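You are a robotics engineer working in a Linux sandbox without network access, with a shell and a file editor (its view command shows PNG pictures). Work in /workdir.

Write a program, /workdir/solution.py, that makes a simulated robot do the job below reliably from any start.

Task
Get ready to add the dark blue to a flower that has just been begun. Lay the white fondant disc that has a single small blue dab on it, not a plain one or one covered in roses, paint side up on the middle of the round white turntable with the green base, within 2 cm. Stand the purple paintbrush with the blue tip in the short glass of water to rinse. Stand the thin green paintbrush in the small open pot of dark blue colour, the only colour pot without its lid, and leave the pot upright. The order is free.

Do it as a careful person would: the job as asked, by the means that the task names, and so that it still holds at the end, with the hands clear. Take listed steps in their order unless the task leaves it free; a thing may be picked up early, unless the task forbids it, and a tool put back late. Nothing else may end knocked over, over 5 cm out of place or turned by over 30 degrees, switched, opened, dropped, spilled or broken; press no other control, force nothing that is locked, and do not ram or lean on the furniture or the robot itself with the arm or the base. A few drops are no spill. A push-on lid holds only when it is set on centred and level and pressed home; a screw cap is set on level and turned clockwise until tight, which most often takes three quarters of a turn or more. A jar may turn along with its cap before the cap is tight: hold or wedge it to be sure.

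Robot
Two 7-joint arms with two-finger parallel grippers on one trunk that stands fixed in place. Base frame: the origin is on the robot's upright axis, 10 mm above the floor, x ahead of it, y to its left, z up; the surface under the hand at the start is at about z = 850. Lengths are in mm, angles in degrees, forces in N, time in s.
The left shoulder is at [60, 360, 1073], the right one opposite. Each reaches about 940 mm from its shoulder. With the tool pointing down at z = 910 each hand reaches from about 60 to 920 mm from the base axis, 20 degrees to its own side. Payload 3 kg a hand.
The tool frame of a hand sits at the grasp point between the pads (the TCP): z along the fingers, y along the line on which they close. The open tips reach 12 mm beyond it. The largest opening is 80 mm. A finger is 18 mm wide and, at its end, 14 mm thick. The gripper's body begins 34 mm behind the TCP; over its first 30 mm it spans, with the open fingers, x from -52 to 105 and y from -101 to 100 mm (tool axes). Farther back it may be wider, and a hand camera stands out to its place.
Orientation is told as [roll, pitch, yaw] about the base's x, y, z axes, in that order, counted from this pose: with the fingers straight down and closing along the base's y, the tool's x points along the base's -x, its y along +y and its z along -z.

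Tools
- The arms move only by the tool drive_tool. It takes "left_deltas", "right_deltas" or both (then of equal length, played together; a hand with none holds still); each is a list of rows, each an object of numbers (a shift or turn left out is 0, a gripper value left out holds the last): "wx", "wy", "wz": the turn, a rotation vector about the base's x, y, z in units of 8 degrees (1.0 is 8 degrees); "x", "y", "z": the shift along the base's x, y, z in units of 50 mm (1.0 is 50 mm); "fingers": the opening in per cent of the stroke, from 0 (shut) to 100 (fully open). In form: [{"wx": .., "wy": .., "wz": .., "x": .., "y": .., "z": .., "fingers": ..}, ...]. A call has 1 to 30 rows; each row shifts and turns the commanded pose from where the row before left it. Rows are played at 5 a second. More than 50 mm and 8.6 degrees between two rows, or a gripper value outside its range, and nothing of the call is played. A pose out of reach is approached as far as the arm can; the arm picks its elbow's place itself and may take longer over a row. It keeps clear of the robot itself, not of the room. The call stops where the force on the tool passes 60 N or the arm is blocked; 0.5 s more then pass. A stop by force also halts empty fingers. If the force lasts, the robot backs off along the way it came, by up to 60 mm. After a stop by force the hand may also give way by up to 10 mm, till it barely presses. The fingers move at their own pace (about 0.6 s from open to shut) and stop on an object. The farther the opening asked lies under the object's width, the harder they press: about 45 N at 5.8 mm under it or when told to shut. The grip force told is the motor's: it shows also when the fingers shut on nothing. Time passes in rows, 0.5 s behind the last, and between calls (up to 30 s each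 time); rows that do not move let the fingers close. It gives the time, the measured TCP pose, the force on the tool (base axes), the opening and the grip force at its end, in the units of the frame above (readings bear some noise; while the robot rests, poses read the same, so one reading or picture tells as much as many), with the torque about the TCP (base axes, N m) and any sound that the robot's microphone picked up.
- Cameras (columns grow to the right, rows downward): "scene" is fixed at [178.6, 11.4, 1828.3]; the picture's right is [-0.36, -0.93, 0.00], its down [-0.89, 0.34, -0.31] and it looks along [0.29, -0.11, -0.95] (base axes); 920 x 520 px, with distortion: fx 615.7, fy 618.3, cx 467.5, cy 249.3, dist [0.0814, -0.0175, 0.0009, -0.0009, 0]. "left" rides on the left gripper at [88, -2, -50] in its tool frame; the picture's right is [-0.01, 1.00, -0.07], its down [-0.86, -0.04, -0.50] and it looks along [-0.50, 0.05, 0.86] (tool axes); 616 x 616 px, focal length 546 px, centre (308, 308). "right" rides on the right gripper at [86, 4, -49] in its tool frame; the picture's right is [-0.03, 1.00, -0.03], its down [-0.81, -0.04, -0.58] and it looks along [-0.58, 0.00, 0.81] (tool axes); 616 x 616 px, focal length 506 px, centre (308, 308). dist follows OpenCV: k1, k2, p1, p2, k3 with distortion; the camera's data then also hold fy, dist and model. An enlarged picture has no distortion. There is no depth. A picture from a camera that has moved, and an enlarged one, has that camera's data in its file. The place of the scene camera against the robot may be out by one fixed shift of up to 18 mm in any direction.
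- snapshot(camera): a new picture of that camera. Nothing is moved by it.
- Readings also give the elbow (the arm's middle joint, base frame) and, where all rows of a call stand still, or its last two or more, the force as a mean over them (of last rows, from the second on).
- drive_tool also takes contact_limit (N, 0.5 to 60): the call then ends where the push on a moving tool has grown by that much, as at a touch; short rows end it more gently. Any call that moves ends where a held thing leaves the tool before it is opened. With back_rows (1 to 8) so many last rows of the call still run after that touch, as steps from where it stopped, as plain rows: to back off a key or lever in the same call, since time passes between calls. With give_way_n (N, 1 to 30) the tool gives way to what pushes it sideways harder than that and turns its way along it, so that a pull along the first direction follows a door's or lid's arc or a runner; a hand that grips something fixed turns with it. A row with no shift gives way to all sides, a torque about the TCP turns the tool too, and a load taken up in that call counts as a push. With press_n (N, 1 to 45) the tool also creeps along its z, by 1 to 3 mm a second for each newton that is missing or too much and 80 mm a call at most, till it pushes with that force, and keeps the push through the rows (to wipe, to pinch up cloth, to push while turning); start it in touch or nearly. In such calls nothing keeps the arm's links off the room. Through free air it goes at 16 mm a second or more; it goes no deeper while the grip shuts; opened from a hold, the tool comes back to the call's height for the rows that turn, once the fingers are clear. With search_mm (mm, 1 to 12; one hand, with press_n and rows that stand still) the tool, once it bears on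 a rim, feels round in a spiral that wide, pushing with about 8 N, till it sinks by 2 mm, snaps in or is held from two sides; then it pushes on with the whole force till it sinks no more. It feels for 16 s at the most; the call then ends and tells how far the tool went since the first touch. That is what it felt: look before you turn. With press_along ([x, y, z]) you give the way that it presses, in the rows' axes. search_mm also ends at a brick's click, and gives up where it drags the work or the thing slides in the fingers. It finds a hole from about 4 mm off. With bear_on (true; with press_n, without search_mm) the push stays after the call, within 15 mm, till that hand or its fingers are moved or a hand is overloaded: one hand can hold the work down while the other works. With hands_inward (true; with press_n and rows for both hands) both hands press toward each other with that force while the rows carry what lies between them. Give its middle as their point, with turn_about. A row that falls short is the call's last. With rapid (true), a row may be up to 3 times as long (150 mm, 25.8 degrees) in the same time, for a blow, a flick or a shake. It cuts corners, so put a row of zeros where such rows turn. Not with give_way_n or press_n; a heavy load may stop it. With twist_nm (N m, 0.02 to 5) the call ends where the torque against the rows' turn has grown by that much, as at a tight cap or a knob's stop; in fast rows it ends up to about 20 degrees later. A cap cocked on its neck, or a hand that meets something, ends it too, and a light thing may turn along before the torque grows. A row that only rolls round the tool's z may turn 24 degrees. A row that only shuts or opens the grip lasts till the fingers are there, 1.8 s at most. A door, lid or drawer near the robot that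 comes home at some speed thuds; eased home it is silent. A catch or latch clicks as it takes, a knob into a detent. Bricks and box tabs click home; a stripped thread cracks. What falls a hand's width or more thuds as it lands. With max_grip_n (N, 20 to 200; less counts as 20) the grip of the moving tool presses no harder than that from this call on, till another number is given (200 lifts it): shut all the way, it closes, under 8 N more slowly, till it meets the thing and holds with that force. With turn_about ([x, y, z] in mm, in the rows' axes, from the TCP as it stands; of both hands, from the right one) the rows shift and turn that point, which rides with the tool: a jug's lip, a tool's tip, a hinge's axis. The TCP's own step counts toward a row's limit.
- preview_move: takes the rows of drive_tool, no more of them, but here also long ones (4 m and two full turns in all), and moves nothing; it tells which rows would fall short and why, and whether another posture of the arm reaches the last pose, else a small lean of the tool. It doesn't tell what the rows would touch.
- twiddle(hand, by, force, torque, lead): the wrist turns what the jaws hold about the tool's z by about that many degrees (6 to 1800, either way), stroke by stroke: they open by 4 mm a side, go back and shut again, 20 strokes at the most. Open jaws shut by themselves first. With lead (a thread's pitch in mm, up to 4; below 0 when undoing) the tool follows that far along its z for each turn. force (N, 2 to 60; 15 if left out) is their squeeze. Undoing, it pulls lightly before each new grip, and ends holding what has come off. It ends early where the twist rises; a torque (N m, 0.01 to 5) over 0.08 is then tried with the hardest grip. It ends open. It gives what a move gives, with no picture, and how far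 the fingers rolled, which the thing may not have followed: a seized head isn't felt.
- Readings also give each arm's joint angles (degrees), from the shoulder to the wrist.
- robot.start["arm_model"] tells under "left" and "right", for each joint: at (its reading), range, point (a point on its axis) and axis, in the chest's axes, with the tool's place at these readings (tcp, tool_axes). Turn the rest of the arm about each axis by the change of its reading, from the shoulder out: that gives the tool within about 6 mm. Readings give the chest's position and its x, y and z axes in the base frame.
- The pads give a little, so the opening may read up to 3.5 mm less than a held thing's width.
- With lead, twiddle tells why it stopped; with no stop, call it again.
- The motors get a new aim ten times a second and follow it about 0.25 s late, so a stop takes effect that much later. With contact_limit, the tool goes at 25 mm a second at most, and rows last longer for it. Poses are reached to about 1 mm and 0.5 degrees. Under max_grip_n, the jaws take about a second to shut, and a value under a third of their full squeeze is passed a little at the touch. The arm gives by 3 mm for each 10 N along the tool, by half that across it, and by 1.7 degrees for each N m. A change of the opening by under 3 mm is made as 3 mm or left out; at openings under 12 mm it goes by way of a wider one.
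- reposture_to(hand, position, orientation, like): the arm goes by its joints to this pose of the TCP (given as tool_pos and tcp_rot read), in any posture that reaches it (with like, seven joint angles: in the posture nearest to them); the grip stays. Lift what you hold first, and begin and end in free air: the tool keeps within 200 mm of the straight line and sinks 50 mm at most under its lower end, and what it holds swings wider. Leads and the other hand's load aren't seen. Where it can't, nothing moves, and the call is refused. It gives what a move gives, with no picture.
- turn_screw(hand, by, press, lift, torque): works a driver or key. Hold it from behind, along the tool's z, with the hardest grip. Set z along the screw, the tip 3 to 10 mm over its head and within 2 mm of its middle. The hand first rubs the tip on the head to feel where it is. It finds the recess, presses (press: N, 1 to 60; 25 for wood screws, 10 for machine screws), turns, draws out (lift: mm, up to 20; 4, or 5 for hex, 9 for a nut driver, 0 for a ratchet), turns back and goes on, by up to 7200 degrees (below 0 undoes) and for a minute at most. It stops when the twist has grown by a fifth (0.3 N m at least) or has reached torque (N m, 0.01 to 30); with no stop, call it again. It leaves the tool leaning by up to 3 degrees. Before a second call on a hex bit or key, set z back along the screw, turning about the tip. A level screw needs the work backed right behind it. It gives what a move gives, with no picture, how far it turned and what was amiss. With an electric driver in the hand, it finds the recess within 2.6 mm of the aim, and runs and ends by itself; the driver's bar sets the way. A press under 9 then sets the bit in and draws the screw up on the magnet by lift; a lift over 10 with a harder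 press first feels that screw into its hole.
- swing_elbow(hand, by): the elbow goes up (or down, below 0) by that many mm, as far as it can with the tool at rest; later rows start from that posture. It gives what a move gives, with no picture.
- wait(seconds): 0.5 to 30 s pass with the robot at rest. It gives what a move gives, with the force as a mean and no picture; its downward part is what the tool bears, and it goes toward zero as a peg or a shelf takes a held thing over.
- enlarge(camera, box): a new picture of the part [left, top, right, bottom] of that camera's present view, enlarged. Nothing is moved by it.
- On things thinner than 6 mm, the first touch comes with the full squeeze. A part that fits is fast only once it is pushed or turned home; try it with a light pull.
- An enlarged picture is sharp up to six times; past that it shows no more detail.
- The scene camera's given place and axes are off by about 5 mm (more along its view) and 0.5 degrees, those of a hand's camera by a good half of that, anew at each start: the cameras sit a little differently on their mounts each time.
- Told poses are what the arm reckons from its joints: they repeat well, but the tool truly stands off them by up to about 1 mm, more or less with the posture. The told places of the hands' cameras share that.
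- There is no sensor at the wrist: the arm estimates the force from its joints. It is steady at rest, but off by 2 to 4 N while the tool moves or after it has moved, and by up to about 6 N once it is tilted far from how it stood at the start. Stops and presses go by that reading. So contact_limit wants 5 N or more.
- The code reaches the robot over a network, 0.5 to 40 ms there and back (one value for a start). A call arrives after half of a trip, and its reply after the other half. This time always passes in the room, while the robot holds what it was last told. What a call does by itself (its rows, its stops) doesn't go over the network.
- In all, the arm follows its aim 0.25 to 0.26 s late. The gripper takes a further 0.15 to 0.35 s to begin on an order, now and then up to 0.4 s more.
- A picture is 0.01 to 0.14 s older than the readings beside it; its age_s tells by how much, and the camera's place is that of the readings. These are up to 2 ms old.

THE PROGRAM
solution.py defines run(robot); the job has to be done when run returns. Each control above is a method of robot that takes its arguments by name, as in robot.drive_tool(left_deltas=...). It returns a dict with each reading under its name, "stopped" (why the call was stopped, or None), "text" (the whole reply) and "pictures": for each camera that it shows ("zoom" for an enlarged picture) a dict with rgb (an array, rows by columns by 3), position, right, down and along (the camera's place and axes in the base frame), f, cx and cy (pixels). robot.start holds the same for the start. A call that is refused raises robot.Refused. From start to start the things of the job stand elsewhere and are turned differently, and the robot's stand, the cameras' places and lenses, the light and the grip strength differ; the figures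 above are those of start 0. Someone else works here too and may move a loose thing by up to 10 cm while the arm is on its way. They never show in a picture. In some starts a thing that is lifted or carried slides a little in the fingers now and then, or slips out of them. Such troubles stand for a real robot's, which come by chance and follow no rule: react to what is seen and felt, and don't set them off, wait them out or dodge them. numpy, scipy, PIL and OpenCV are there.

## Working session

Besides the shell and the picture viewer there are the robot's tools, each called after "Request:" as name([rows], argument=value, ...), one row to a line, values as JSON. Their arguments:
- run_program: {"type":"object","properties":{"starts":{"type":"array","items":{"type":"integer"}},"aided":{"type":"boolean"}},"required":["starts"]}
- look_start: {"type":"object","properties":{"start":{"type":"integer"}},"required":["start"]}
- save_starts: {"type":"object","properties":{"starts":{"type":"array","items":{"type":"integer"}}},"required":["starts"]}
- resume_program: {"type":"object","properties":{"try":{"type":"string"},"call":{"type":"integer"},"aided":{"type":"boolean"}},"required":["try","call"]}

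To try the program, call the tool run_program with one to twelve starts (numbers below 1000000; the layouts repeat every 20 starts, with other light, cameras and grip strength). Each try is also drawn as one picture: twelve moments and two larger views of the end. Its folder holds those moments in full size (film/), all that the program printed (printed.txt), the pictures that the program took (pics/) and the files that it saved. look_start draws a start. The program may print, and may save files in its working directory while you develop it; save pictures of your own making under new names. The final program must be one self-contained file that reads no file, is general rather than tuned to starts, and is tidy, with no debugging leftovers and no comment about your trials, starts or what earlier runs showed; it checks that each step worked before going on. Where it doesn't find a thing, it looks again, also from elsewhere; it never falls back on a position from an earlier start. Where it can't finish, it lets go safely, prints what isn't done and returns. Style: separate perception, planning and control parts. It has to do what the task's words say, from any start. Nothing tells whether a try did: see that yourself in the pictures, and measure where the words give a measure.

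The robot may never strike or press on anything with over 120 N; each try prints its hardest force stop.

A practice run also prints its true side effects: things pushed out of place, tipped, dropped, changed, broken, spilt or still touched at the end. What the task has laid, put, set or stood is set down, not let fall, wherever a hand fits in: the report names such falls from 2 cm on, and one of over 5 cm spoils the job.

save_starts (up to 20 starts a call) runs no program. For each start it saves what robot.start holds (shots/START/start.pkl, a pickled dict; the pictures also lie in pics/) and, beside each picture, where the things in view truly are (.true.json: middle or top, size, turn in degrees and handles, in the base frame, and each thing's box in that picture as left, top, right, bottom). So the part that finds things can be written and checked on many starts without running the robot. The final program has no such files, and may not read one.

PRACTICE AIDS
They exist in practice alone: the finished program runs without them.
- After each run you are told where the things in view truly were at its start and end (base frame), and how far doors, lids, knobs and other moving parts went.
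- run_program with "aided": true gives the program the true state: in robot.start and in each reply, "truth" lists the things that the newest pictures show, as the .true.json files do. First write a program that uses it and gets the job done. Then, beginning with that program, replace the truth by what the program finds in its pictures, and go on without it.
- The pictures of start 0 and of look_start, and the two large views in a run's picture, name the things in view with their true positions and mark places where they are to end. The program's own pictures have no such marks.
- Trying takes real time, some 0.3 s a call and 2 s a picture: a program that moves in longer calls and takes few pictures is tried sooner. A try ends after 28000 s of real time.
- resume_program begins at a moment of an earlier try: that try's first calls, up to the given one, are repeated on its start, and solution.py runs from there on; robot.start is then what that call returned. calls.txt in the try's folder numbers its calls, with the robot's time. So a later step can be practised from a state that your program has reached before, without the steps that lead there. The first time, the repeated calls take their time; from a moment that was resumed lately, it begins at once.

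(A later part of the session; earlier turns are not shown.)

```bash
cd /workdir && sed -n 1,420p solution.py
```

```text
"""Lay the dabbed fondant disc on the turntable, stand the purple brush in the
water glass and the green brush in the open colour pot.

Parts: geometry, perception (calibration and finding things), planning (arm
model, clearances, choice of grasps), control (moves and grips) and the job,
which looks, acts, checks and tries again.  Lengths are in mm, angles in degrees.
"""
import itertools
from contextlib import suppress
from dataclasses import dataclass, field, replace
from functools import cached_property

import cv2
import numpy as np
from scipy import ndimage, optimize
from scipy.spatial import distance
from scipy.spatial.transform import Rotation


# =============================================================================
# Geometry
# =============================================================================

UP = np.array([0.0, 0.0, 1.0])
TOOL_DOWN = np.diag([-1.0, 1.0, -1.0])
HANDS = ("left", "right")
CAMERAS = (*HANDS, "scene")


def other_hand(hand):
    return HANDS[1 - HANDS.index(hand)]


def unit(v):
    return v / np.linalg.norm(v, axis=-1, keepdims=True)


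def sin(angle):
    return np.sin(np.radians(angle))


def cos(angle):
    return np.cos(np.radians(angle))


def heading(angle):
    """The level unit vector(s) at that angle from the base's x."""
    return np.stack([cos(angle), sin(angle), np.zeros(np.shape(angle))], -1)


def bearing(v):
    return np.degrees(np.arctan2(v[..., 1], v[..., 0]))


def wrap(angle):
    return (angle + 180.0) % 360.0 - 180.0


def level_gap(a, b):
    return np.linalg.norm((np.asarray(a)[..., :2] - np.asarray(b)[..., :2]), axis=-1)


def at_height(point, z):
    return np.array([point[0], point[1], z], float)


def turn(vector):
    """The rotation matrix of a rotation vector."""
    return Rotation.from_rotvec(vector, degrees=True).as_matrix()


def turn_between(start, end):
    return Rotation.from_matrix(end @ np.swapaxes(start, -1, -2)).as_rotvec(degrees=True)


def axes_from(x, z):
    return np.column_stack([x, np.cross(z, x), z])


def tool_axes(lean, yaw):
    """The tool pointing down, turned by yaw, then leant by a level rotation vector."""
    return turn(lean) @ turn(UP * yaw) @ TOOL_DOWN


def lean_and_yaw(axes):
    """The inverse of tool_axes, for one orientation or a stack of them."""
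    side = np.cross(-UP, axes[..., 2])
    size = np.linalg.norm(side, axis=-1, keepdims=True)
    lean = side / np.maximum(size, 1e-9) * np.degrees(np.arctan2(size, -axes[..., 2:, 2]))
    return lean, bearing(-(turn(-lean) @ axes)[..., 0])


def box_corners(box):
    return np.array(list(itertools.product(*box)), float)


def ring_points(centre, radii, count=120):
    """Points on level circles, as an array of angles by radii."""
    return centre + heading(np.arange(count) * 360 / count)[:, None] * np.reshape(radii, (-1, 1))


def as_balls(points, radius):
    return np.column_stack([points, np.broadcast_to(radius, len(points))])


@dataclass
class Pose:
    """A frame: its origin and its axes (as columns)."""
    origin: np.ndarray
    axes: np.ndarray

    def to_base(self, points):
        return np.asarray(points) @ self.axes.T + self.origin

    def to_local(self, points):
        return (np.asarray(points) - self.origin) @ self.axes

    def shifted(self, shift):
        return Pose(self.origin + shift, self.axes)

    def backed(self, by):
        """This pose drawn back along its own z."""
        return self.shifted(-by * self.axes[:, 2])

    def inverse(self):
        return Pose(-self.origin @ self.axes, self.axes.T)

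    def __matmul__(self, other):
        return Pose(self.to_base(other.origin), self.axes @ other.axes)


# The hand as boxes ((x from, to), (y from, to), (z from, to)) in the tool frame.
FINGER_REACH = 12.0
FINGER_HALF_WIDTH = 9.0
FULL_OPENING = 80.0
HAND_BODY = (
    ((-22, 22), (-102, 102), (-60, -34)),
    ((-32, 32), (-104, 104), (-110, -60)),
    ((-53, -22), (-19, 19), (-90, -47)),
    ((74, 118), (-24, 24), (-90, -46)),
    ((22, 80), (-10, 10), (-105, -70)),
    ((-46, 46), (-92, 92), (-155, -105)),
)


def finger_boxes(opening):
    boxes = []
    for side in (-1, 1):
        for thickness, half_width, z in ((14, FINGER_HALF_WIDTH, (-8, FINGER_REACH)), (27, 11, (-34, -8))):
            y = sorted((side * opening / 2, side * (opening / 2 + thickness)))
            boxes.append(((-half_width, half_width), tuple(y), z))
    return boxes


# =============================================================================
# The things of the job
# =============================================================================

@dataclass(frozen=True)
class RoundKind:
    name: str
    radius: float        # of the circle that shows at its top
    height: float
    girth: float         # its largest radius
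    floor: float = 0.0   # of a vessel: the height of its bottom inside
    rest: float = 0.0    # of a vessel: how far off centre a brush that leans on the rim passes the mouth


@dataclass(frozen=True)
class BrushKind:
    name: str
    hue: float           # the direction of the handle's tint (see View.tint)
    bristle_hue: float
    head: float          # the length of ferrule and bristles
    ferrule: float = 27.3
    handle: float = 114.5


BLUE, ORANGE = 142.0, -58.0
DISC = RoundKind("dabbed disc", 34.5, 4.0, 35.5)
PLAIN_DISC = replace(DISC, name="other disc")
TURNTABLE = RoundKind("turntable", 79.0, 50.0, 80.0)
GLASS = RoundKind("water glass", 33.7, 80.0, 35.5, floor=8.0, rest=28.0)
POT = RoundKind("open colour pot", 13.5, 36.0, 18.0, floor=2.0, rest=8.2)
PURPLE_BRUSH = BrushKind("purple brush", 43.0, BLUE, 35.0)
GREEN_BRUSH = BrushKind("green brush", -154.0, ORANGE, 38.0)
OTHER_BRUSHES = (BrushKind("pink brush", 18.0, ORANGE, 44.0), BrushKind("orange brush", ORANGE, ORANGE, 40.0))
BRUSH_RADIUS = 3.7
FONDANT_SQUEEZES = (1.5, 3.5, 4.7)   # openings under the disc's width, within what fondant springs back from
TALL = (GLASS, POT, TURNTABLE)
DESTINATION = {DISC: TURNTABLE, PURPLE_BRUSH: GLASS, GREEN_BRUSH: POT}


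@dataclass
class Round:
    """A round thing, told by the middle of its top."""
    kind: RoundKind
    centre: np.ndarray
    score: float = 1.0
    overturned: bool = False

    @property
    def foot_z(self):
        return self.centre[2] - self.kind.height

    def carried(self, pose):
        return replace(self, centre=pose.to_base(self.centre))

    def shifted(self, shift):
        return replace(self, centre=self.centre + shift)

    def same_as(self, other, within):
        return level_gap(self.centre, other.centre) < within

    def balls(self):
        """Its top and wall as rows of x, y, z, radius."""
        circles = [(self.kind.girth, depth) for depth in np.arange(0, self.kind.height, 16)]
        circles += [(radius, 0) for radius in np.arange(self.kind.girth - 16, 0, -16)]
        return as_balls(np.concatenate([ring_points(self.centre - depth * UP, radius, int(radius * 0.7) + 3)[:, 0]
                                        for radius, depth in circles]), 0.5)


@dataclass
class Brush:
    """A brush, told by its collar (where handle and ferrule meet) and the way to its tip."""
    kind: BrushKind
    collar: np.ndarray
    way: np.ndarray
    score: float = 1.0

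    def point(self, from_tip):
        return self.collar + np.multiply.outer(self.kind.head - np.asarray(from_tip), self.way)

    @property
    def length(self):
        return self.kind.head + self.kind.handle

    @property
    def tip(self):
        return self.point(0)

    @property
    def centre(self):
        return self.point(self.length / 2)

    @property
    def foot_z(self):
        return self.centre[2] - BRUSH_RADIUS

    def carried(self, pose):
        return replace(self, collar=pose.to_base(self.collar), way=pose.axes @ self.way)

    def shifted(self, shift):
        return replace(self, collar=self.collar + shift)

    def same_as(self, other, within):
        return level_gap(self.centre, other.centre) < within and self.way @ other.way > 0.9

    def balls(self):
        return as_balls(self.point(np.linspace(0, self.length, 20)), BRUSH_RADIUS)


# =============================================================================
# Perception: pictures and calibration
# =============================================================================

@dataclass
class Grid:
    """A level raster in the base frame: rows run along x, columns along y."""
    x: tuple
    y: tuple
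    cell: float

    @classmethod
    def around(cls, point, reach, cell):
        return cls((point[0] - reach, point[0] + reach), (point[1] - reach, point[1] + reach), cell)

    @property
    def shape(self):
        return tuple(int((high - low) / self.cell) + 1 for low, high in (self.x, self.y))

    def place(self, row, column, z):
        x, y = self.x[0] + row * self.cell, self.y[0] + column * self.cell
        return np.stack(np.broadcast_arrays(x, y, z), -1).astype(float)

    def points(self, z):
        return self.place(*np.indices(self.shape), z)


WORK_AREA = Grid((210, 930), (-580, 540), 1.25)
ROUGH_TABLE_Z = 855.0


class View:
    """One picture, its camera's place, and which of its pixels the fingers leave free."""

    def __init__(self, camera, picture, tool=None, opening=None):
        self.camera = camera
        self.tool = tool
        self.rgb = np.asarray(picture["rgb"], np.float32) + 4.0
        self.light = np.log(self.rgb.mean(2))
        axes = np.column_stack([picture["right"], picture["down"], picture["along"]])
        self.told = Pose(np.array(picture["position"], float), Rotation.from_matrix(axes).as_matrix())
        self.pose = self.told
        self.focal = np.array([picture["f"], picture.get("fy", picture["f"])], float)
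        self.middle = np.array([picture["cx"], picture["cy"]], float) - 0.5
        self.distortion = np.array(picture.get("dist", np.zeros(5)), float)
        self.white = np.ones(3, np.float32)
        self.free = np.ones(self.light.shape, np.float32)
        if tool is not None:
            for box in finger_boxes(opening):
                self.hide(tool.to_base(box_corners(np.array(box) + [-3, 3])))

    def hide(self, points):
        hull = cv2.convexHull(np.clip(self.project(points), -5000, 5000).astype(np.int32))
        cv2.fillConvexPoly(self.free, hull, 0.0)

    def correct(self, offset):
        """Shift (first three numbers) and turn (last three) the camera in its own axes."""
        self.pose = self.told @ Pose(offset[:3], turn(offset[3:]))

    def project(self, points):
        local = self.pose.to_local(points)
        flat = local[..., :2] / np.maximum(local[..., 2:], 1.0)
        if self.distortion.any():
            k1, k2, p1, p2, k3 = self.distortion
            r2 = np.minimum((flat ** 2).sum(-1, keepdims=True), 2.0)
            tangential = np.array([p2, p1])
            flat = flat * (1 + r2 * (k1 + r2 * (k2 + r2 * k3)) + 2 * flat @ tangential[:, None]) + r2 * tangential
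        return flat * self.focal + self.middle

    def rays(self, pixels):
        flat = (np.reshape(pixels, (-1, 2)) - self.middle) / self.focal
        if self.distortion.any():
            flat = cv2.undistortPoints(flat[:, None], np.eye(3), self.distortion)[:, 0]
        return unit(np.column_stack([flat, np.ones(len(flat))]) @ self.pose.axes.T)

    def on_plane(self, pixels, z):
        rays = self.rays(pixels)
        return self.pose.origin + rays * ((z - self.pose.origin[2]) / rays[:, 2:])

    def sample(self, image, points):
        """The image's values at a 2-D array of points, and where these are in view."""
        pixels = np.clip(self.project(points), -99, 9999).astype(np.float32)
        values = cv2.remap(image, pixels, None, cv2.INTER_LINEAR, borderMode=cv2.BORDER_REPLICATE)
        return values, cv2.remap(self.free, pixels, None, cv2.INTER_LINEAR) > 0.99

    def sees(self, points):
        return self.sample(self.free, np.reshape(points, (1, -1, 3)))[1][0]

    def footprint(self, z, cell):
        """The part of the work area at that height which this view takes in."""
        spots = replace(WORK_AREA, cell=20).points(z).reshape(-1, 3)
        spots = spots[self.sees(spots)]
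        if not len(spots):
            return Grid.around(self.pose.origin, 100, cell)
        low, high = spots.min(0) - 40, spots.max(0) + 40
        return Grid((low[0], high[0]), (low[1], high[1]), cell)

    def pixel_size(self, point):
        return self.pose.to_local(point)[2] / self.focal[0]

    @cached_property
    def tint(self):
        """Red and blue against green, as logarithms; zero is the colour of the table."""
        logs = np.log(cv2.GaussianBlur(self.rgb, (0, 0), 0.8) / self.white)
        return logs[..., [0, 2]] - logs[..., [1]]


def blurred(image, sigma):
    return cv2.GaussianBlur(image, (0, 0), sigma)


def shrunk(mask, cells):
    return cv2.erode(mask.astype(np.uint8), np.ones((2 * cells + 1,) * 2, np.uint8)) > 0


def peak_offset(before, at, after):
    """Where a parabola through three equally spaced values peaks, from the middle one."""
    return np.clip(0.5 * (before - after) / np.minimum(before - 2 * at + after, -1e-9), -1, 1)


def match_table(views, table_z, search):
    """Pixels that show the same spot of the table's pattern, for every pair of views."""
    grid = replace(WORK_AREA, cell=1.5)
    half, reach = 16, int(search / grid.cell)
    plans = []
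    for view in views:
        light, seen = view.sample(view.light, grid.points(table_z))
        plans.append((blurred(light, 0.8) - blurred(light, 6), shrunk(seen, half)))
    edge = half + reach
    spots = list(itertools.product(*(range(edge, size - edge, 24) for size in grid.shape)))
    matches = []
    for a, b in itertools.combinations(range(len(views)), 2):
        found = []
        for row, column in spots:
            if not (plans[a][1][row, column] and plans[b][1][row, column]):
                continue
            patch = plans[a][0][row - half:row + half + 1, column - half:column + half + 1]
            window = plans[b][0][row - edge:row + edge + 1, column - edge:column + edge + 1]
            fit = cv2.matchTemplate(window, patch, cv2.TM_CCOEFF_NORMED)
            r, c = np.unravel_index(fit.argmax(), fit.shape)
            if fit[r, c] > 0.85 and 0 < r < 2 * reach and 0 < c < 2 * reach:
                found.append((row, column, row + r - reach + peak_offset(*fit[r - 1:r + 2, c]),
                              column + c - reach + peak_offset(*fit[r, c - 1:c + 2])))
        if found:
            cells = np.array(found).T
            matches.append((views[a], views[a].project(grid.place(*cells[:2], table_z)),
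                            views[b], views[b].project(grid.place(*cells[2:], table_z))))
    return matches


@dataclass
class Calibration:
    """The table's height, and each camera's true seat and colour cast."""
    table_z: float = ROUGH_TABLE_Z
    offsets: dict = field(default_factory=lambda: {camera: np.zeros(6) for camera in CAMERAS})
    whites: dict = field(default_factory=dict)

    def apply(self, view):
```

```bash
cd /workdir && sed -n 420,920p solution.py
```

```text
    def apply(self, view):
        view.correct(self.offsets[view.camera])
        view.white = self.whites.get(view.camera, view.white)
        return view

    def adjust(self, views, matches, tolerance):
        """Make the matched spots agree; tell the gaps that are left."""
        spread = np.concatenate([[15] * 3 + [1] * 3 if name == "scene" else [3, 3, 6] + [0.5] * 3 for name in CAMERAS])

        def misses(values):
            self.table_z = values[0]
            self.offsets = dict(zip(CAMERAS, values[1:].reshape(-1, 6)))
            for view in views:
                self.apply(view)
            gaps = [(a.on_plane(in_a, self.table_z) - b.on_plane(in_b, self.table_z))[:, :2].ravel()
                    for a, in_a, b, in_b in matches]
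            return np.concatenate(gaps + [0.3 * values[1:] / spread])

        guess = np.concatenate([[self.table_z]] + [self.offsets[camera] for camera in CAMERAS])
        best = optimize.least_squares(misses, guess, loss="cauchy", f_scale=tolerance,
                                      x_scale=np.r_[10, spread], max_nfev=40)
        return np.abs(misses(best.x))

    def fit(self, views):
        """Adjust until the table's pattern agrees in all views; tell whether it then does."""
        for search, tolerance in ((42, 3.0), (9, 0.5), (5, 0.25)):
            matches = match_table([self.apply(view) for view in views], self.table_z, search)
            left_over = self.adjust(views, matches, tolerance)
        spots = replace(WORK_AREA, x=(350, 750), y=(-400, 400), cell=5).points(self.table_z)
        for camera in {view.camera for view in views}:
            samples = [view.sample(view.rgb, spots) for view in views if view.camera == camera]
            colours = np.concatenate([rgb[seen] for rgb, seen in samples])
            self.whites[camera] = np.median(colours / colours[:, 1:2], 0)
        for view in views:
            self.apply(view)
        return len(left_over) > 200 and np.median(left_over) < 0.8


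# =============================================================================
# Perception: finding things
# =============================================================================

def colour_strength(tint, hue):
    """How strongly each pixel shows that hue."""
    along = tint[..., 0] * float(cos(hue)) + tint[..., 1] * float(sin(hue))
    aside = tint[..., 1] * float(cos(hue)) - tint[..., 0] * float(sin(hue))
    return along - np.abs(aside)


def best_peaks(score, spacing, least, count):
    rows, columns = np.nonzero((score == ndimage.maximum_filter(score, spacing)) & (score > least))
    order = np.argsort(-score[rows, columns])[:count]
    return list(zip(rows[order], columns[order]))


def correlate(image, kernel):
    return cv2.filter2D(image.astype(np.float32), -1, kernel.astype(np.float32), borderType=cv2.BORDER_CONSTANT)


def ring_candidates(view, kind, table_z, count):
    """Places round which edges run in a circle of this kind's size, at this kind's height."""
    z = table_z + kind.height
    grid = view.footprint(z, 1.25)
    light, seen = view.sample(blurred(view.light, 0.8), grid.points(z))
    seen = shrunk(seen, 2)
    along_x, along_y = np.gradient(light - blurred(light, 4))
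    slope = (along_x + 1j * along_y) * seen
    edges = slope ** 2 / (np.abs(slope) ** 2 + 0.02 ** 2)
    steps = np.arange(-int(kind.radius / grid.cell) - 6, int(kind.radius / grid.cell) + 7) * grid.cell
    spokes = steps[:, None] + 1j * steps
    ring = np.exp(-0.5 * ((np.abs(spokes) - kind.radius) / (0.6 + 0.015 * kind.radius)) ** 2)
    ring /= ring.sum()
    wanted = ring * np.exp(2j * np.angle(spokes))
    score = correlate(edges.real, wanted.real) + correlate(edges.imag, wanted.imag)
    score /= np.maximum(correlate(seen, ring), 0.6)
    return [grid.place(*peak, z) for peak in best_peaks(score, 15, 0.1, count)]


def fit_ring(view, kind, centre, reach=3.0, least_seen=0.55):
    """The kind's circle near a guess.  Its score is the share of it, in view, that shows clearly."""
    step, band = 0.2, 6.0
    radii = np.arange(max(1.0, kind.radius - band - reach), kind.radius + band + reach, step)
    light, seen = view.sample(view.light, ring_points(centre, radii, 480))
    light = light.reshape(120, 4, -1).mean(1)
    seen = ndimage.minimum_filter1d(seen.reshape(120, 4, -1).all(1), 7, axis=1)
    sigma = max(0.3, 0.8 * view.pixel_size(centre)) / step
    if kind is GLASS:
        response = ndimage.gaussian_filter1d(light - light.mean(), max(sigma, 0.9 / step), axis=1, order=2)
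    elif kind is POT:
        response = ndimage.gaussian_filter1d(np.exp(1.5 * light), sigma, axis=1, order=1)
        response *= np.where(radii < kind.radius + reach + 1, 1.0, 0.5)
    else:
        response = ndimage.gaussian_filter1d(light, sigma, axis=1, order=1)
        response = np.maximum(-response, 0.7 * response)
    usable = seen[:, np.abs(radii - kind.radius) < 1.5].all(1)
    if usable.mean() < least_seen:
        return None
    response = (np.maximum(response, 0) * seen)[usable]
    response /= response.max(1, keepdims=True) + 1e-9
    spokes = heading((np.arange(120)[usable] + 0.375) * 3)[:, :2]

    def trace(circles):
        """Where each spoke meets each circle (shift in x, shift in y, radius)."""
        along = circles[..., :2] @ spokes.T
        aside = (circles[..., :2] ** 2).sum(-1, keepdims=True) - along ** 2
        return along + np.sqrt(np.maximum(circles[..., 2:] ** 2 - aside, 0))

    tolerance = 1.8 if kind.radius > 30 else 1.0
    shifts = np.arange(-reach, reach + 0.1, 0.5)
    circles = np.array(list(itertools.product(shifts, shifts, kind.radius * np.linspace(0.95, 1.05, 9))))
    columns = np.clip(np.rint((trace(circles) - radii[0]) / step).astype(int), 0, len(radii) - 1)
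    votes = ndimage.gaussian_filter1d(response ** 2, 0.4 * tolerance / step, axis=1)
    circle = circles[votes[np.arange(len(spokes)), columns].sum(1).argmax()]
    near = response * (np.abs(radii - trace(circle)[:, None]) < tolerance)
    edge, clear = radii[near.argmax(1)], near.max(1) > 0.9
    circle = optimize.least_squares(lambda c: np.r_[(trace(c) - edge)[clear], 2 * (c[2] - kind.radius)], circle).x
    return Round(kind, centre + [circle[0], circle[1], 0], clear.mean())


def surface(view, centre, radii):
    """The usual tint of a round patch, and how mottled it is."""
    grid = Grid.around(centre, radii[1] + 6, 1.0)
    points = grid.points(centre[2])
    tint, seen = view.sample(view.tint, points)
    light = view.sample(view.light, points)[0]
    inside = shrunk(seen, 3) & (radii[0] <= level_gap(points, centre)) & (level_gap(points, centre) < radii[1])
    if inside.sum() < 50:
        return np.zeros(2), np.inf
    return np.median(tint[inside], 0), np.median(np.abs(blurred(light, 1.5) - blurred(light, 4))[inside])


def clear_rings(view, kind, table_z, count):
    rings = [fit_ring(view, kind, centre) for centre in ring_candidates(view, kind, table_z, count)]
    return [ring for ring in rings if ring and ring.score > 0.6]


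def find_turntables(view, table_z):
    return [ring for ring in clear_rings(view, TURNTABLE, table_z, 3)
            if surface(view, ring.centre, (42, 72))[1] < 0.012]


def find_glasses(view, table_z):
    """Dark rims with bluish water under them."""
    found = []
    for ring in clear_rings(view, GLASS, table_z, 4):
        red, blue = surface(view, ring.centre - 0.45 * GLASS.height * UP, (0, 25))[0]
        if 0.015 < blue - red < 0.25 and ring.score > 0.68:
            found.append(ring)
    return found


def has_single_dab(view, centre):
    """Whether the disc there bears one small blue spot and no other colour."""
    grid = Grid.around(centre, DISC.radius, 0.5)
    points = grid.points(centre[2])
    tint, seen = view.sample(view.tint, points)
    inside = seen & (level_gap(points, centre) < DISC.radius - 3)
    tint = (tint - np.median(tint[inside], 0)) * inside[..., None]
    labels, _ = ndimage.label(colour_strength(tint, BLUE) > 0.2)
    dab = np.bincount(labels.ravel(), minlength=2)[1:].max() * grid.cell ** 2
    coloured = (np.linalg.norm(tint, axis=2) > 0.3).sum() * grid.cell ** 2
    return 25 < dab < 170 and coloured < 1.3 * dab + 15


def find_discs(view, table_z):
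    """Smooth white discs lying at that height.  One without the dab has to show a clearer outline."""
    found = []
    for ring in clear_rings(view, DISC, table_z, 8):
        (red, blue), mottle = surface(view, ring.centre, (0, 26))
        if mottle < 0.013 and -0.01 < red - blue < 0.2:
            found.append(ring if has_single_dab(view, ring.centre) else replace(ring, kind=PLAIN_DISC))
    return [disc for disc in found if disc.kind is DISC or disc.score > 0.78]


def holds_dark_colour(view, pot):
    """Whether the pot's mouth is much darker than its rim."""
    mouth, rim = np.sqrt(np.arange(8, 140, 12)), POT.radius + 1
    light, seen = view.sample(view.light, ring_points(pot.centre, np.r_[mouth, rim]))
    return seen.mean() > 0.6 and np.median(light[:, -1]) - np.percentile(light[:, :-1], 20) > 1.2


def find_pots(view, table_z):
    """Near-black spots in a white ring."""
    z = table_z + POT.height
    grid = view.footprint(z, 1.25)
    light, seen = view.sample(view.light, grid.points(z - 6))
    spot = cv2.getStructuringElement(cv2.MORPH_ELLIPSE, (29, 29))
    hollow = blurred(cv2.morphologyEx(light, cv2.MORPH_BLACKHAT, spot) * seen, 5)
    pots = [fit_ring(view, POT, grid.place(*peak, z), reach=7) for peak in best_peaks(hollow, 21, 0.5, 5)]
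    pots = [fit_ring(view, POT, pot.centre, reach=1) for pot in pots if pot]
    return [pot for pot in pots if pot and pot.score > 0.73 and holds_dark_colour(view, pot)]


def strip(view, image, origin, way, across, along, aside):
    """The image straightened along a line: rows run along it, columns across."""
    return view.sample(image, origin + along[:, None, None] * way + aside[:, None] * across)


def read_brush(view, kind, middle, way):
    """The brush that lies near a level line, if there is one, with the end that bears the bristles."""
    along, aside = np.arange(-130, 130, 0.5), np.arange(-9, 9.1, 0.5)
    core, flank = np.abs(aside) < 2.6, np.abs(aside) > 5.4
    for _ in range(3):
        across = np.cross(UP, way)
        tint, seen = strip(view, view.tint, middle, way, across, along, aside)
        tint = tint - ndimage.uniform_filter1d(np.median(tint[:, flank], 1, keepdims=True), 15, axis=0)
        colour = np.maximum(colour_strength(tint, kind.hue), 0) * seen
        profile = colour[:, core].mean(1)
        least = max(0.06, 0.45 * np.percentile(profile, 75))
        runs, count = ndimage.label(ndimage.binary_closing(ndimage.median_filter(profile, 5) > least, np.ones(20)))
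        if not count:
            return None
        handle = runs == 1 + np.bincount(runs)[1:].argmax()
        ends = along[handle][[0, -1]]
        if np.ptp(ends) < 30:
            return None
        weights = colour[handle] ** 2 + 1e-9
        slope, offset = np.polyfit(along[handle], weights @ aside / weights.sum(1), 1, w=profile[handle] + 1e-3)
        middle = middle + ends.mean() * way + (offset + slope * ends.mean()) * across
        way = unit(way + slope * across)
    hue = bearing(np.median(tint[handle][:, core], (0, 1)))
    if abs(ends.mean()) > 15 or abs(np.ptp(ends) / kind.handle - 1) > 0.09 or abs(wrap(hue - kind.hue)) > 15:
        return None
    light = strip(view, view.light, middle, way, across, along, aside)[0]
    detail = np.abs(light - ndimage.gaussian_filter1d(light, 3, axis=1))[:, np.abs(aside) < 4].mean(1)
    bristle = ndimage.uniform_filter1d(colour_strength(tint, kind.bristle_hue), 8, axis=0)
    bristle = bristle[:, core].max(1) - np.maximum(bristle[:, flank].max(1), 0)
    signs = []
    for beyond in (ends[0] - along, along - ends[1]):
        ferrule, tuft = (4 < beyond) & (beyond < 22), np.abs(beyond - kind.head + 6) < 5
        if not seen[(0 < beyond) & (beyond < 6)][:, core].all():
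            return None
        in_view = seen[tuft][:, core].all()
        signs.append(in_view * (min(bristle[tuft].max(), 0.3) + min(2 * detail[ferrule].mean(), 0.1)))
    if max(signs) < 0.09 or min(signs) < -0.06 or np.ptp(signs) < 0.06:
        return None
    way = way if signs[1] > signs[0] else -way
    return Brush(kind, middle + way * np.ptp(ends) / 2, way, min(1.0, np.ptp(signs) / 0.3))


def find_brushes(view, kind, table_z):
    """Brushes of that kind lying flat at that height."""
    z = table_z + BRUSH_RADIUS
    grid = view.footprint(z, 1.0)
    tint, seen = view.sample(view.tint, grid.points(z))
    colour = blurred(colour_strength(tint, kind.hue), 1)
    thin = cv2.morphologyEx(colour, cv2.MORPH_TOPHAT, np.ones((15, 15), np.uint8))
    labels, _ = ndimage.label(seen & (thin > 0.12) & (colour > 0.08))
    areas = np.bincount(labels.ravel())[1:]
    found = []
    for label in 1 + np.argsort(-areas)[:min(8, (areas > 120).sum())]:
        points = grid.place(*np.nonzero(labels == label), z)
        spread, ways = np.linalg.eigh(np.cov(points.T))
        if spread[2] > 8 ** 2 and spread[1] < 6 ** 2:
            brush = read_brush(view, kind, points.mean(0), ways[:, 2])
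            if brush and not any(brush.same_as(other, 10) for other in found):
                found.append(brush)
    return found


def find(view, kind, table_z):
    """All things of a kind in one view, the clearest first."""
    if isinstance(kind, BrushKind):
        found = find_brushes(view, kind, table_z)
    else:
        finders = {DISC: find_discs, PLAIN_DISC: find_discs, TURNTABLE: find_turntables,
                   GLASS: find_glasses, POT: find_pots}
        found = [thing for thing in finders[kind](view, table_z) if thing.kind is kind]
    return sorted(found, key=lambda thing: -thing.score)


def find_in_all(views, kind, table_z):
    """All things of a kind in several views, each from its best view; the best attested first."""
    sightings = [(thing.score / np.sqrt(view.pixel_size(thing.centre)), thing)
                 for view in views for thing in find(view, kind, table_z)]
    groups = []
    for weight, thing in sorted(sightings, key=lambda sighting: -sighting[0]):
        group = next((group for group in groups if group.same_as(thing, 8)), None)
        if group:
            group.score += weight
        else:
            groups.append(replace(thing, score=weight))
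    return sorted(groups, key=lambda thing: -thing.score)


def relief(views, table_z):
    """Points on whatever rises from the table, and points of bare table, by where views agree."""
    grid = replace(WORK_AREA, cell=2.0)
    heights = np.r_[0, 4, np.arange(8, 90, 3)]
    smooth = [blurred(view.light, 0.9) for view in views]
    agreement = []
    for height in heights:
        points = grid.points(table_z + height)
        total, squares, count = (np.zeros(grid.shape, np.float32) for _ in range(3))
        for view, image in zip(views, smooth):
            light, seen = view.sample(image, points)
            seen = shrunk(seen, 3)
            detail = light - blurred(light, 2)
            detail *= seen / np.sqrt(blurred(detail ** 2, 3) + 0.008 ** 2)
            total, squares, count = total + detail, squares + detail ** 2, count + seen
        agreement.append(blurred(total ** 2 - squares, 3) / (blurred(count * (count - 1), 3) + 1.5))
    agreement = np.array(agreement)
    best, top = agreement.max(0), heights[agreement.argmax(0)]
    raised = shrunk((best > 0.45) & (best > agreement[:2].max(0) + 0.2), 1)
    bare = (blurred(agreement[0], 5) > 0.35) & ~raised
    sparse = np.zeros(grid.shape, bool)
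    sparse[::3, ::3] = True
    tops = grid.place(*np.indices(grid.shape), table_z + ndimage.median_filter(top, 3))
    return tops[raised & sparse], grid.points(table_z)[bare & sparse]


# =============================================================================
# Perception: checks at close range
# =============================================================================

@dataclass
class Trace:
    """How far beyond its expected place a brush's collar shows, and how long its ferrule, if that is in view."""
    slide: float
    ferrule: float = None


class BrushStrip:
    """A hand's view of a brush between or just beyond its own fingers, straightened along that brush."""

    ALONG = np.arange(-115, 55, 0.25)
    ASIDE = np.arange(-16, 16, 0.1)
    LEAST_COLOUR = 0.08

    def __init__(self, view, brush):
        self.kind = brush.kind
        self.across = unit(np.cross(view.tool.axes[:, 2], brush.way))
        self.tint, seen = strip(view, view.tint, brush.collar, brush.way, self.across, self.ALONG, self.ASIDE)
        self.seen = seen[:, np.abs(self.ASIDE) < 7].all(1)
        colour = (self.tint @ heading(self.kind.hue)[:2]) * self.seen[:, None]
        core, flank = (ndimage.uniform_filter1d(colour, width, axis=1) for width in (60, 20))
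        ridge = core - (np.roll(flank, 55, 1) + np.roll(flank, -55, 1)) / 2
        self.column = np.argmax(np.sqrt(np.clip(ridge, 0, 1)).sum(0) * (np.abs(self.ASIDE) < 9))
        self.core, self.ridge = core[:, self.column], ridge[:, self.column]

    def offset(self):
        """How far to the side the handle shows: nothing if its place is out of sight, None if that is empty."""
        shows = self.ridge[self.seen & (self.ALONG < 0)] > self.LEAST_COLOUR
        if len(shows) < 40:
            return np.zeros(3)
        return self.ASIDE[self.column] * self.across if shows.mean() > 0.6 else None

    def step(self, profiles, rows, around, reach):
        """The place within reach where all the profiles rise most, if that is distinct and in view."""
        kernel = np.r_[np.ones(rows), -np.ones(rows)] / rows
        rise = np.min([np.convolve(profile, kernel, "same") for profile in profiles], 0)
        rise *= np.abs(self.ALONG - around) < reach
        row = rise.argmax()
        distinct = rise[row] > self.LEAST_COLOUR and rise[row - 1] and rise[row + 1]
        return self.ALONG[row] if distinct and self.seen[row - rows:row + 12].all() else None

    def trace(self, reach):
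        """The handle lets the background through, so its colour has to end both in itself and against its flanks."""
        collar = self.step([-self.core, -self.ridge], 16, 0, reach)
        if collar is None:
            return None
        bristles = (self.tint @ heading(self.kind.bristle_hue)[:2])[:, self.column - 5:self.column + 6].mean(1)
        root = self.step([bristles], 10, collar + self.kind.ferrule, 0.25 * self.kind.ferrule)
        return Trace(collar, None if root is None else root - collar)


def disc_offset(view, disc):
    """How far off the disc shows: nothing if its place is out of sight, None if that is empty."""
    ring = fit_ring(view, DISC, disc.centre, reach=5, least_seen=0.25)
    if not ring:
        return np.zeros(3)
    return ring.centre - disc.centre if ring.score > 0.6 else None


def shows_dab_ahead(view, depth):
    """Whether a disc that faces the hand, that far along its tool, bears the dab."""
    view.pose = Pose(depth * UP, TOOL_DOWN) @ view.tool.inverse() @ view.pose
    return has_single_dab(view, np.zeros(3))


def find_standing_brush(views, kind, vessel):
    """The brush with its tip on the vessel's bottom and its shaft on the rim that two or more views agree on."""
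    if len(views) < 2:
        return None
    shape = vessel.kind
    steps = np.linspace(-1, 1, 19) * (shape.girth + 6)
    tips = np.array([(x, y, shape.floor - shape.height) for x in steps for y in steps
                     if np.hypot(x, y) < shape.girth + 7])
    rests = ring_points(np.zeros(3), shape.rest, 90)
    ways = unit(tips - rests).reshape(-1, 3)
    tips = vessel.centre + np.tile(tips, (len(rests), 1))
    length = kind.head + kind.handle
    handles = tips[:, None] - ways[:, None] * np.linspace(0.4 * length, length - 4, 12)[:, None]
    shares = []
    for view in views:
        size = int(15 / view.pixel_size(vessel.centre))
        colour = blurred(colour_strength(view.tint, kind.hue), 1)
        thin = cv2.morphologyEx(colour, cv2.MORPH_TOPHAT, np.ones((size, size), np.uint8))
        shown, seen = view.sample(blurred(np.float32((thin > 0.08) & (colour > 0.06)), 1), handles)
        shares.append((shown * seen).sum(1) / np.maximum(seen.sum(1), 8))
    share = np.sort(shares, 0)[-2]
    best = share.argmax()
    return Brush(kind, tips[best] - kind.head * ways[best], ways[best], share[best]) if share[best] > 0.6 else None


# =============================================================================
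# Planning
# =============================================================================

class Arm:
    """The kinematics of one arm, worked out for many poses at once with the elbow up."""

    FREE_JOINTS = [0, 1, 3, 4, 5, 6]
    LEAST_ELBOW_BEND = 38.0
    LEAST_WRIST_BEND = 12.0

    def __init__(self, model, chest):
        self.at = np.array(model["at"])
        self.limits = np.array(model["range"])
        self.limits[3, 0] = self.LEAST_ELBOW_BEND
        self.limits[5, 0] = self.LEAST_WRIST_BEND
        self.points = chest.to_base(model["point"])
        self.directions = unit(np.array(model["axis"]) @ chest.axes.T)
        self.tool = chest @ Pose(np.array(model["tcp"]), np.array(model["tool_axes"]).T)
        self.shoulder = self.points[0]
        self.side = np.sign(self.shoulder[1])
        self.wrist_depth = -self.tool.to_local(self.points[5])[2]
        self.shoulder_sense = np.sign(self.directions[0, 2])
        self.roll_sense = -np.sign(self.directions[6] @ self.tool.axes[:, 2])

    def forward(self, joints):
        """Joint points, joint axes, tool origins and tool axes for rows of joint angles."""
        rotation = np.tile(np.eye(3), (len(joints), 1, 1))
        shift = np.zeros((len(joints), 3))
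        points, directions = [], []
        for point, direction, angle in zip(self.points, self.directions, (joints - self.at).T):
            points.append(rotation @ point + shift)
            directions.append(rotation @ direction)
            rotation = rotation @ turn(angle[:, None] * direction)
            shift = points[-1] - rotation @ point
        return (np.stack(points, 1), np.stack(directions, 1),
                rotation @ self.tool.origin + shift, rotation @ self.tool.axes)

    def swing(self, origins, axes):
        """The bearing of the wrist from the shoulder."""
        return bearing(origins - self.wrist_depth * axes[..., 2] - self.shoulder)

    def attitude(self, origins, axes):
        """Lean and yaw, with the yaw counted the way round that the last joint can turn."""
        lean, yaw = lean_and_yaw(axes)
        middle = self.swing(origins, axes) + self.roll_sense * self.limits[6].mean()
        return lean, middle + wrap(yaw - middle)

    def solve(self, poses):
        """For each pose the joint points and the least angle left to a limit (< 0: out of reach)."""
        origins = np.array([pose.origin for pose in poses])
        axes = np.array([pose.axes for pose in poses])
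        swing = self.swing(origins, axes)
        joints = np.tile([0.0, 10.0, 0.0, 115.0, 0.0, 60.0, 0.0], (len(poses), 1))
        joints[:, 0] = self.shoulder_sense * swing
        joints[:, 6] = self.roll_sense * (self.attitude(origins, axes)[1] - swing)
        for _ in range(14):
            points, directions, tcp, tool = self.forward(joints)
            miss = np.hstack([(origins - tcp) / 300, np.radians(turn_between(tool, axes))])
            rates = np.concatenate([np.cross(directions, tcp[:, None] - points) / 300, directions], 2)
            rates = rates[:, self.FREE_JOINTS]
            step = np.linalg.solve(rates @ rates.transpose(0, 2, 1) + 0.002 * np.eye(6), rates @ miss[..., None])
            step = np.degrees(step[..., 0])
            joints[:, self.FREE_JOINTS] += step / np.maximum(1, np.abs(step).max(1, keepdims=True) / 20)
        slack = np.minimum(joints - self.limits[:, 0], self.limits[:, 1] - joints).min(1)
        return points, np.where(np.linalg.norm(miss, axis=1) < 0.004, slack, -90.0)

    def between(self, start, end, fractions):
        """Poses on the way from start to end."""
        (lean0, yaw0), (lean1, yaw1) = (self.attitude(pose.origin, pose.axes) for pose in (start, end))
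        return [Pose(start.origin + f * (end.origin - start.origin),
                     tool_axes(lean0 + f * (lean1 - lean0), yaw0 + f * (yaw1 - yaw0))) for f in fractions]

    def turning(self, start, end):
        """How far the tool turns, at most, on the way from start to end."""
        (lean0, yaw0), (lean1, yaw1) = (self.attitude(pose.origin, pose.axes) for pose in (start, end))
        return np.linalg.norm(lean1 - lean0) + abs(yaw1 - yaw0)


@dataclass
class Layout:
    """What is known of the table: the job's things by kind, other things, and unnamed relief."""
    table_z: float = ROUGH_TABLE_Z
    things: dict = field(default_factory=dict)
    others: list = field(default_factory=list)
    clutter: np.ndarray = field(default_factory=lambda: np.zeros((0, 3)))
    bare: np.ndarray = field(default_factory=lambda: np.zeros((0, 3)))
    failed_grasps: list = field(default_factory=list)
    falls: dict = field(default_factory=dict)   # by kind, where a thing last left the fingers

    def balls(self, without=()):
        things = [thing for kind, thing in self.things.items() if kind not in without] + self.others
        return np.concatenate([np.zeros((0, 4))] + [thing.balls() for thing in things])

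    def with_support(self, thing):
        """The thing's kind, and the turntable if it lies on that."""
```

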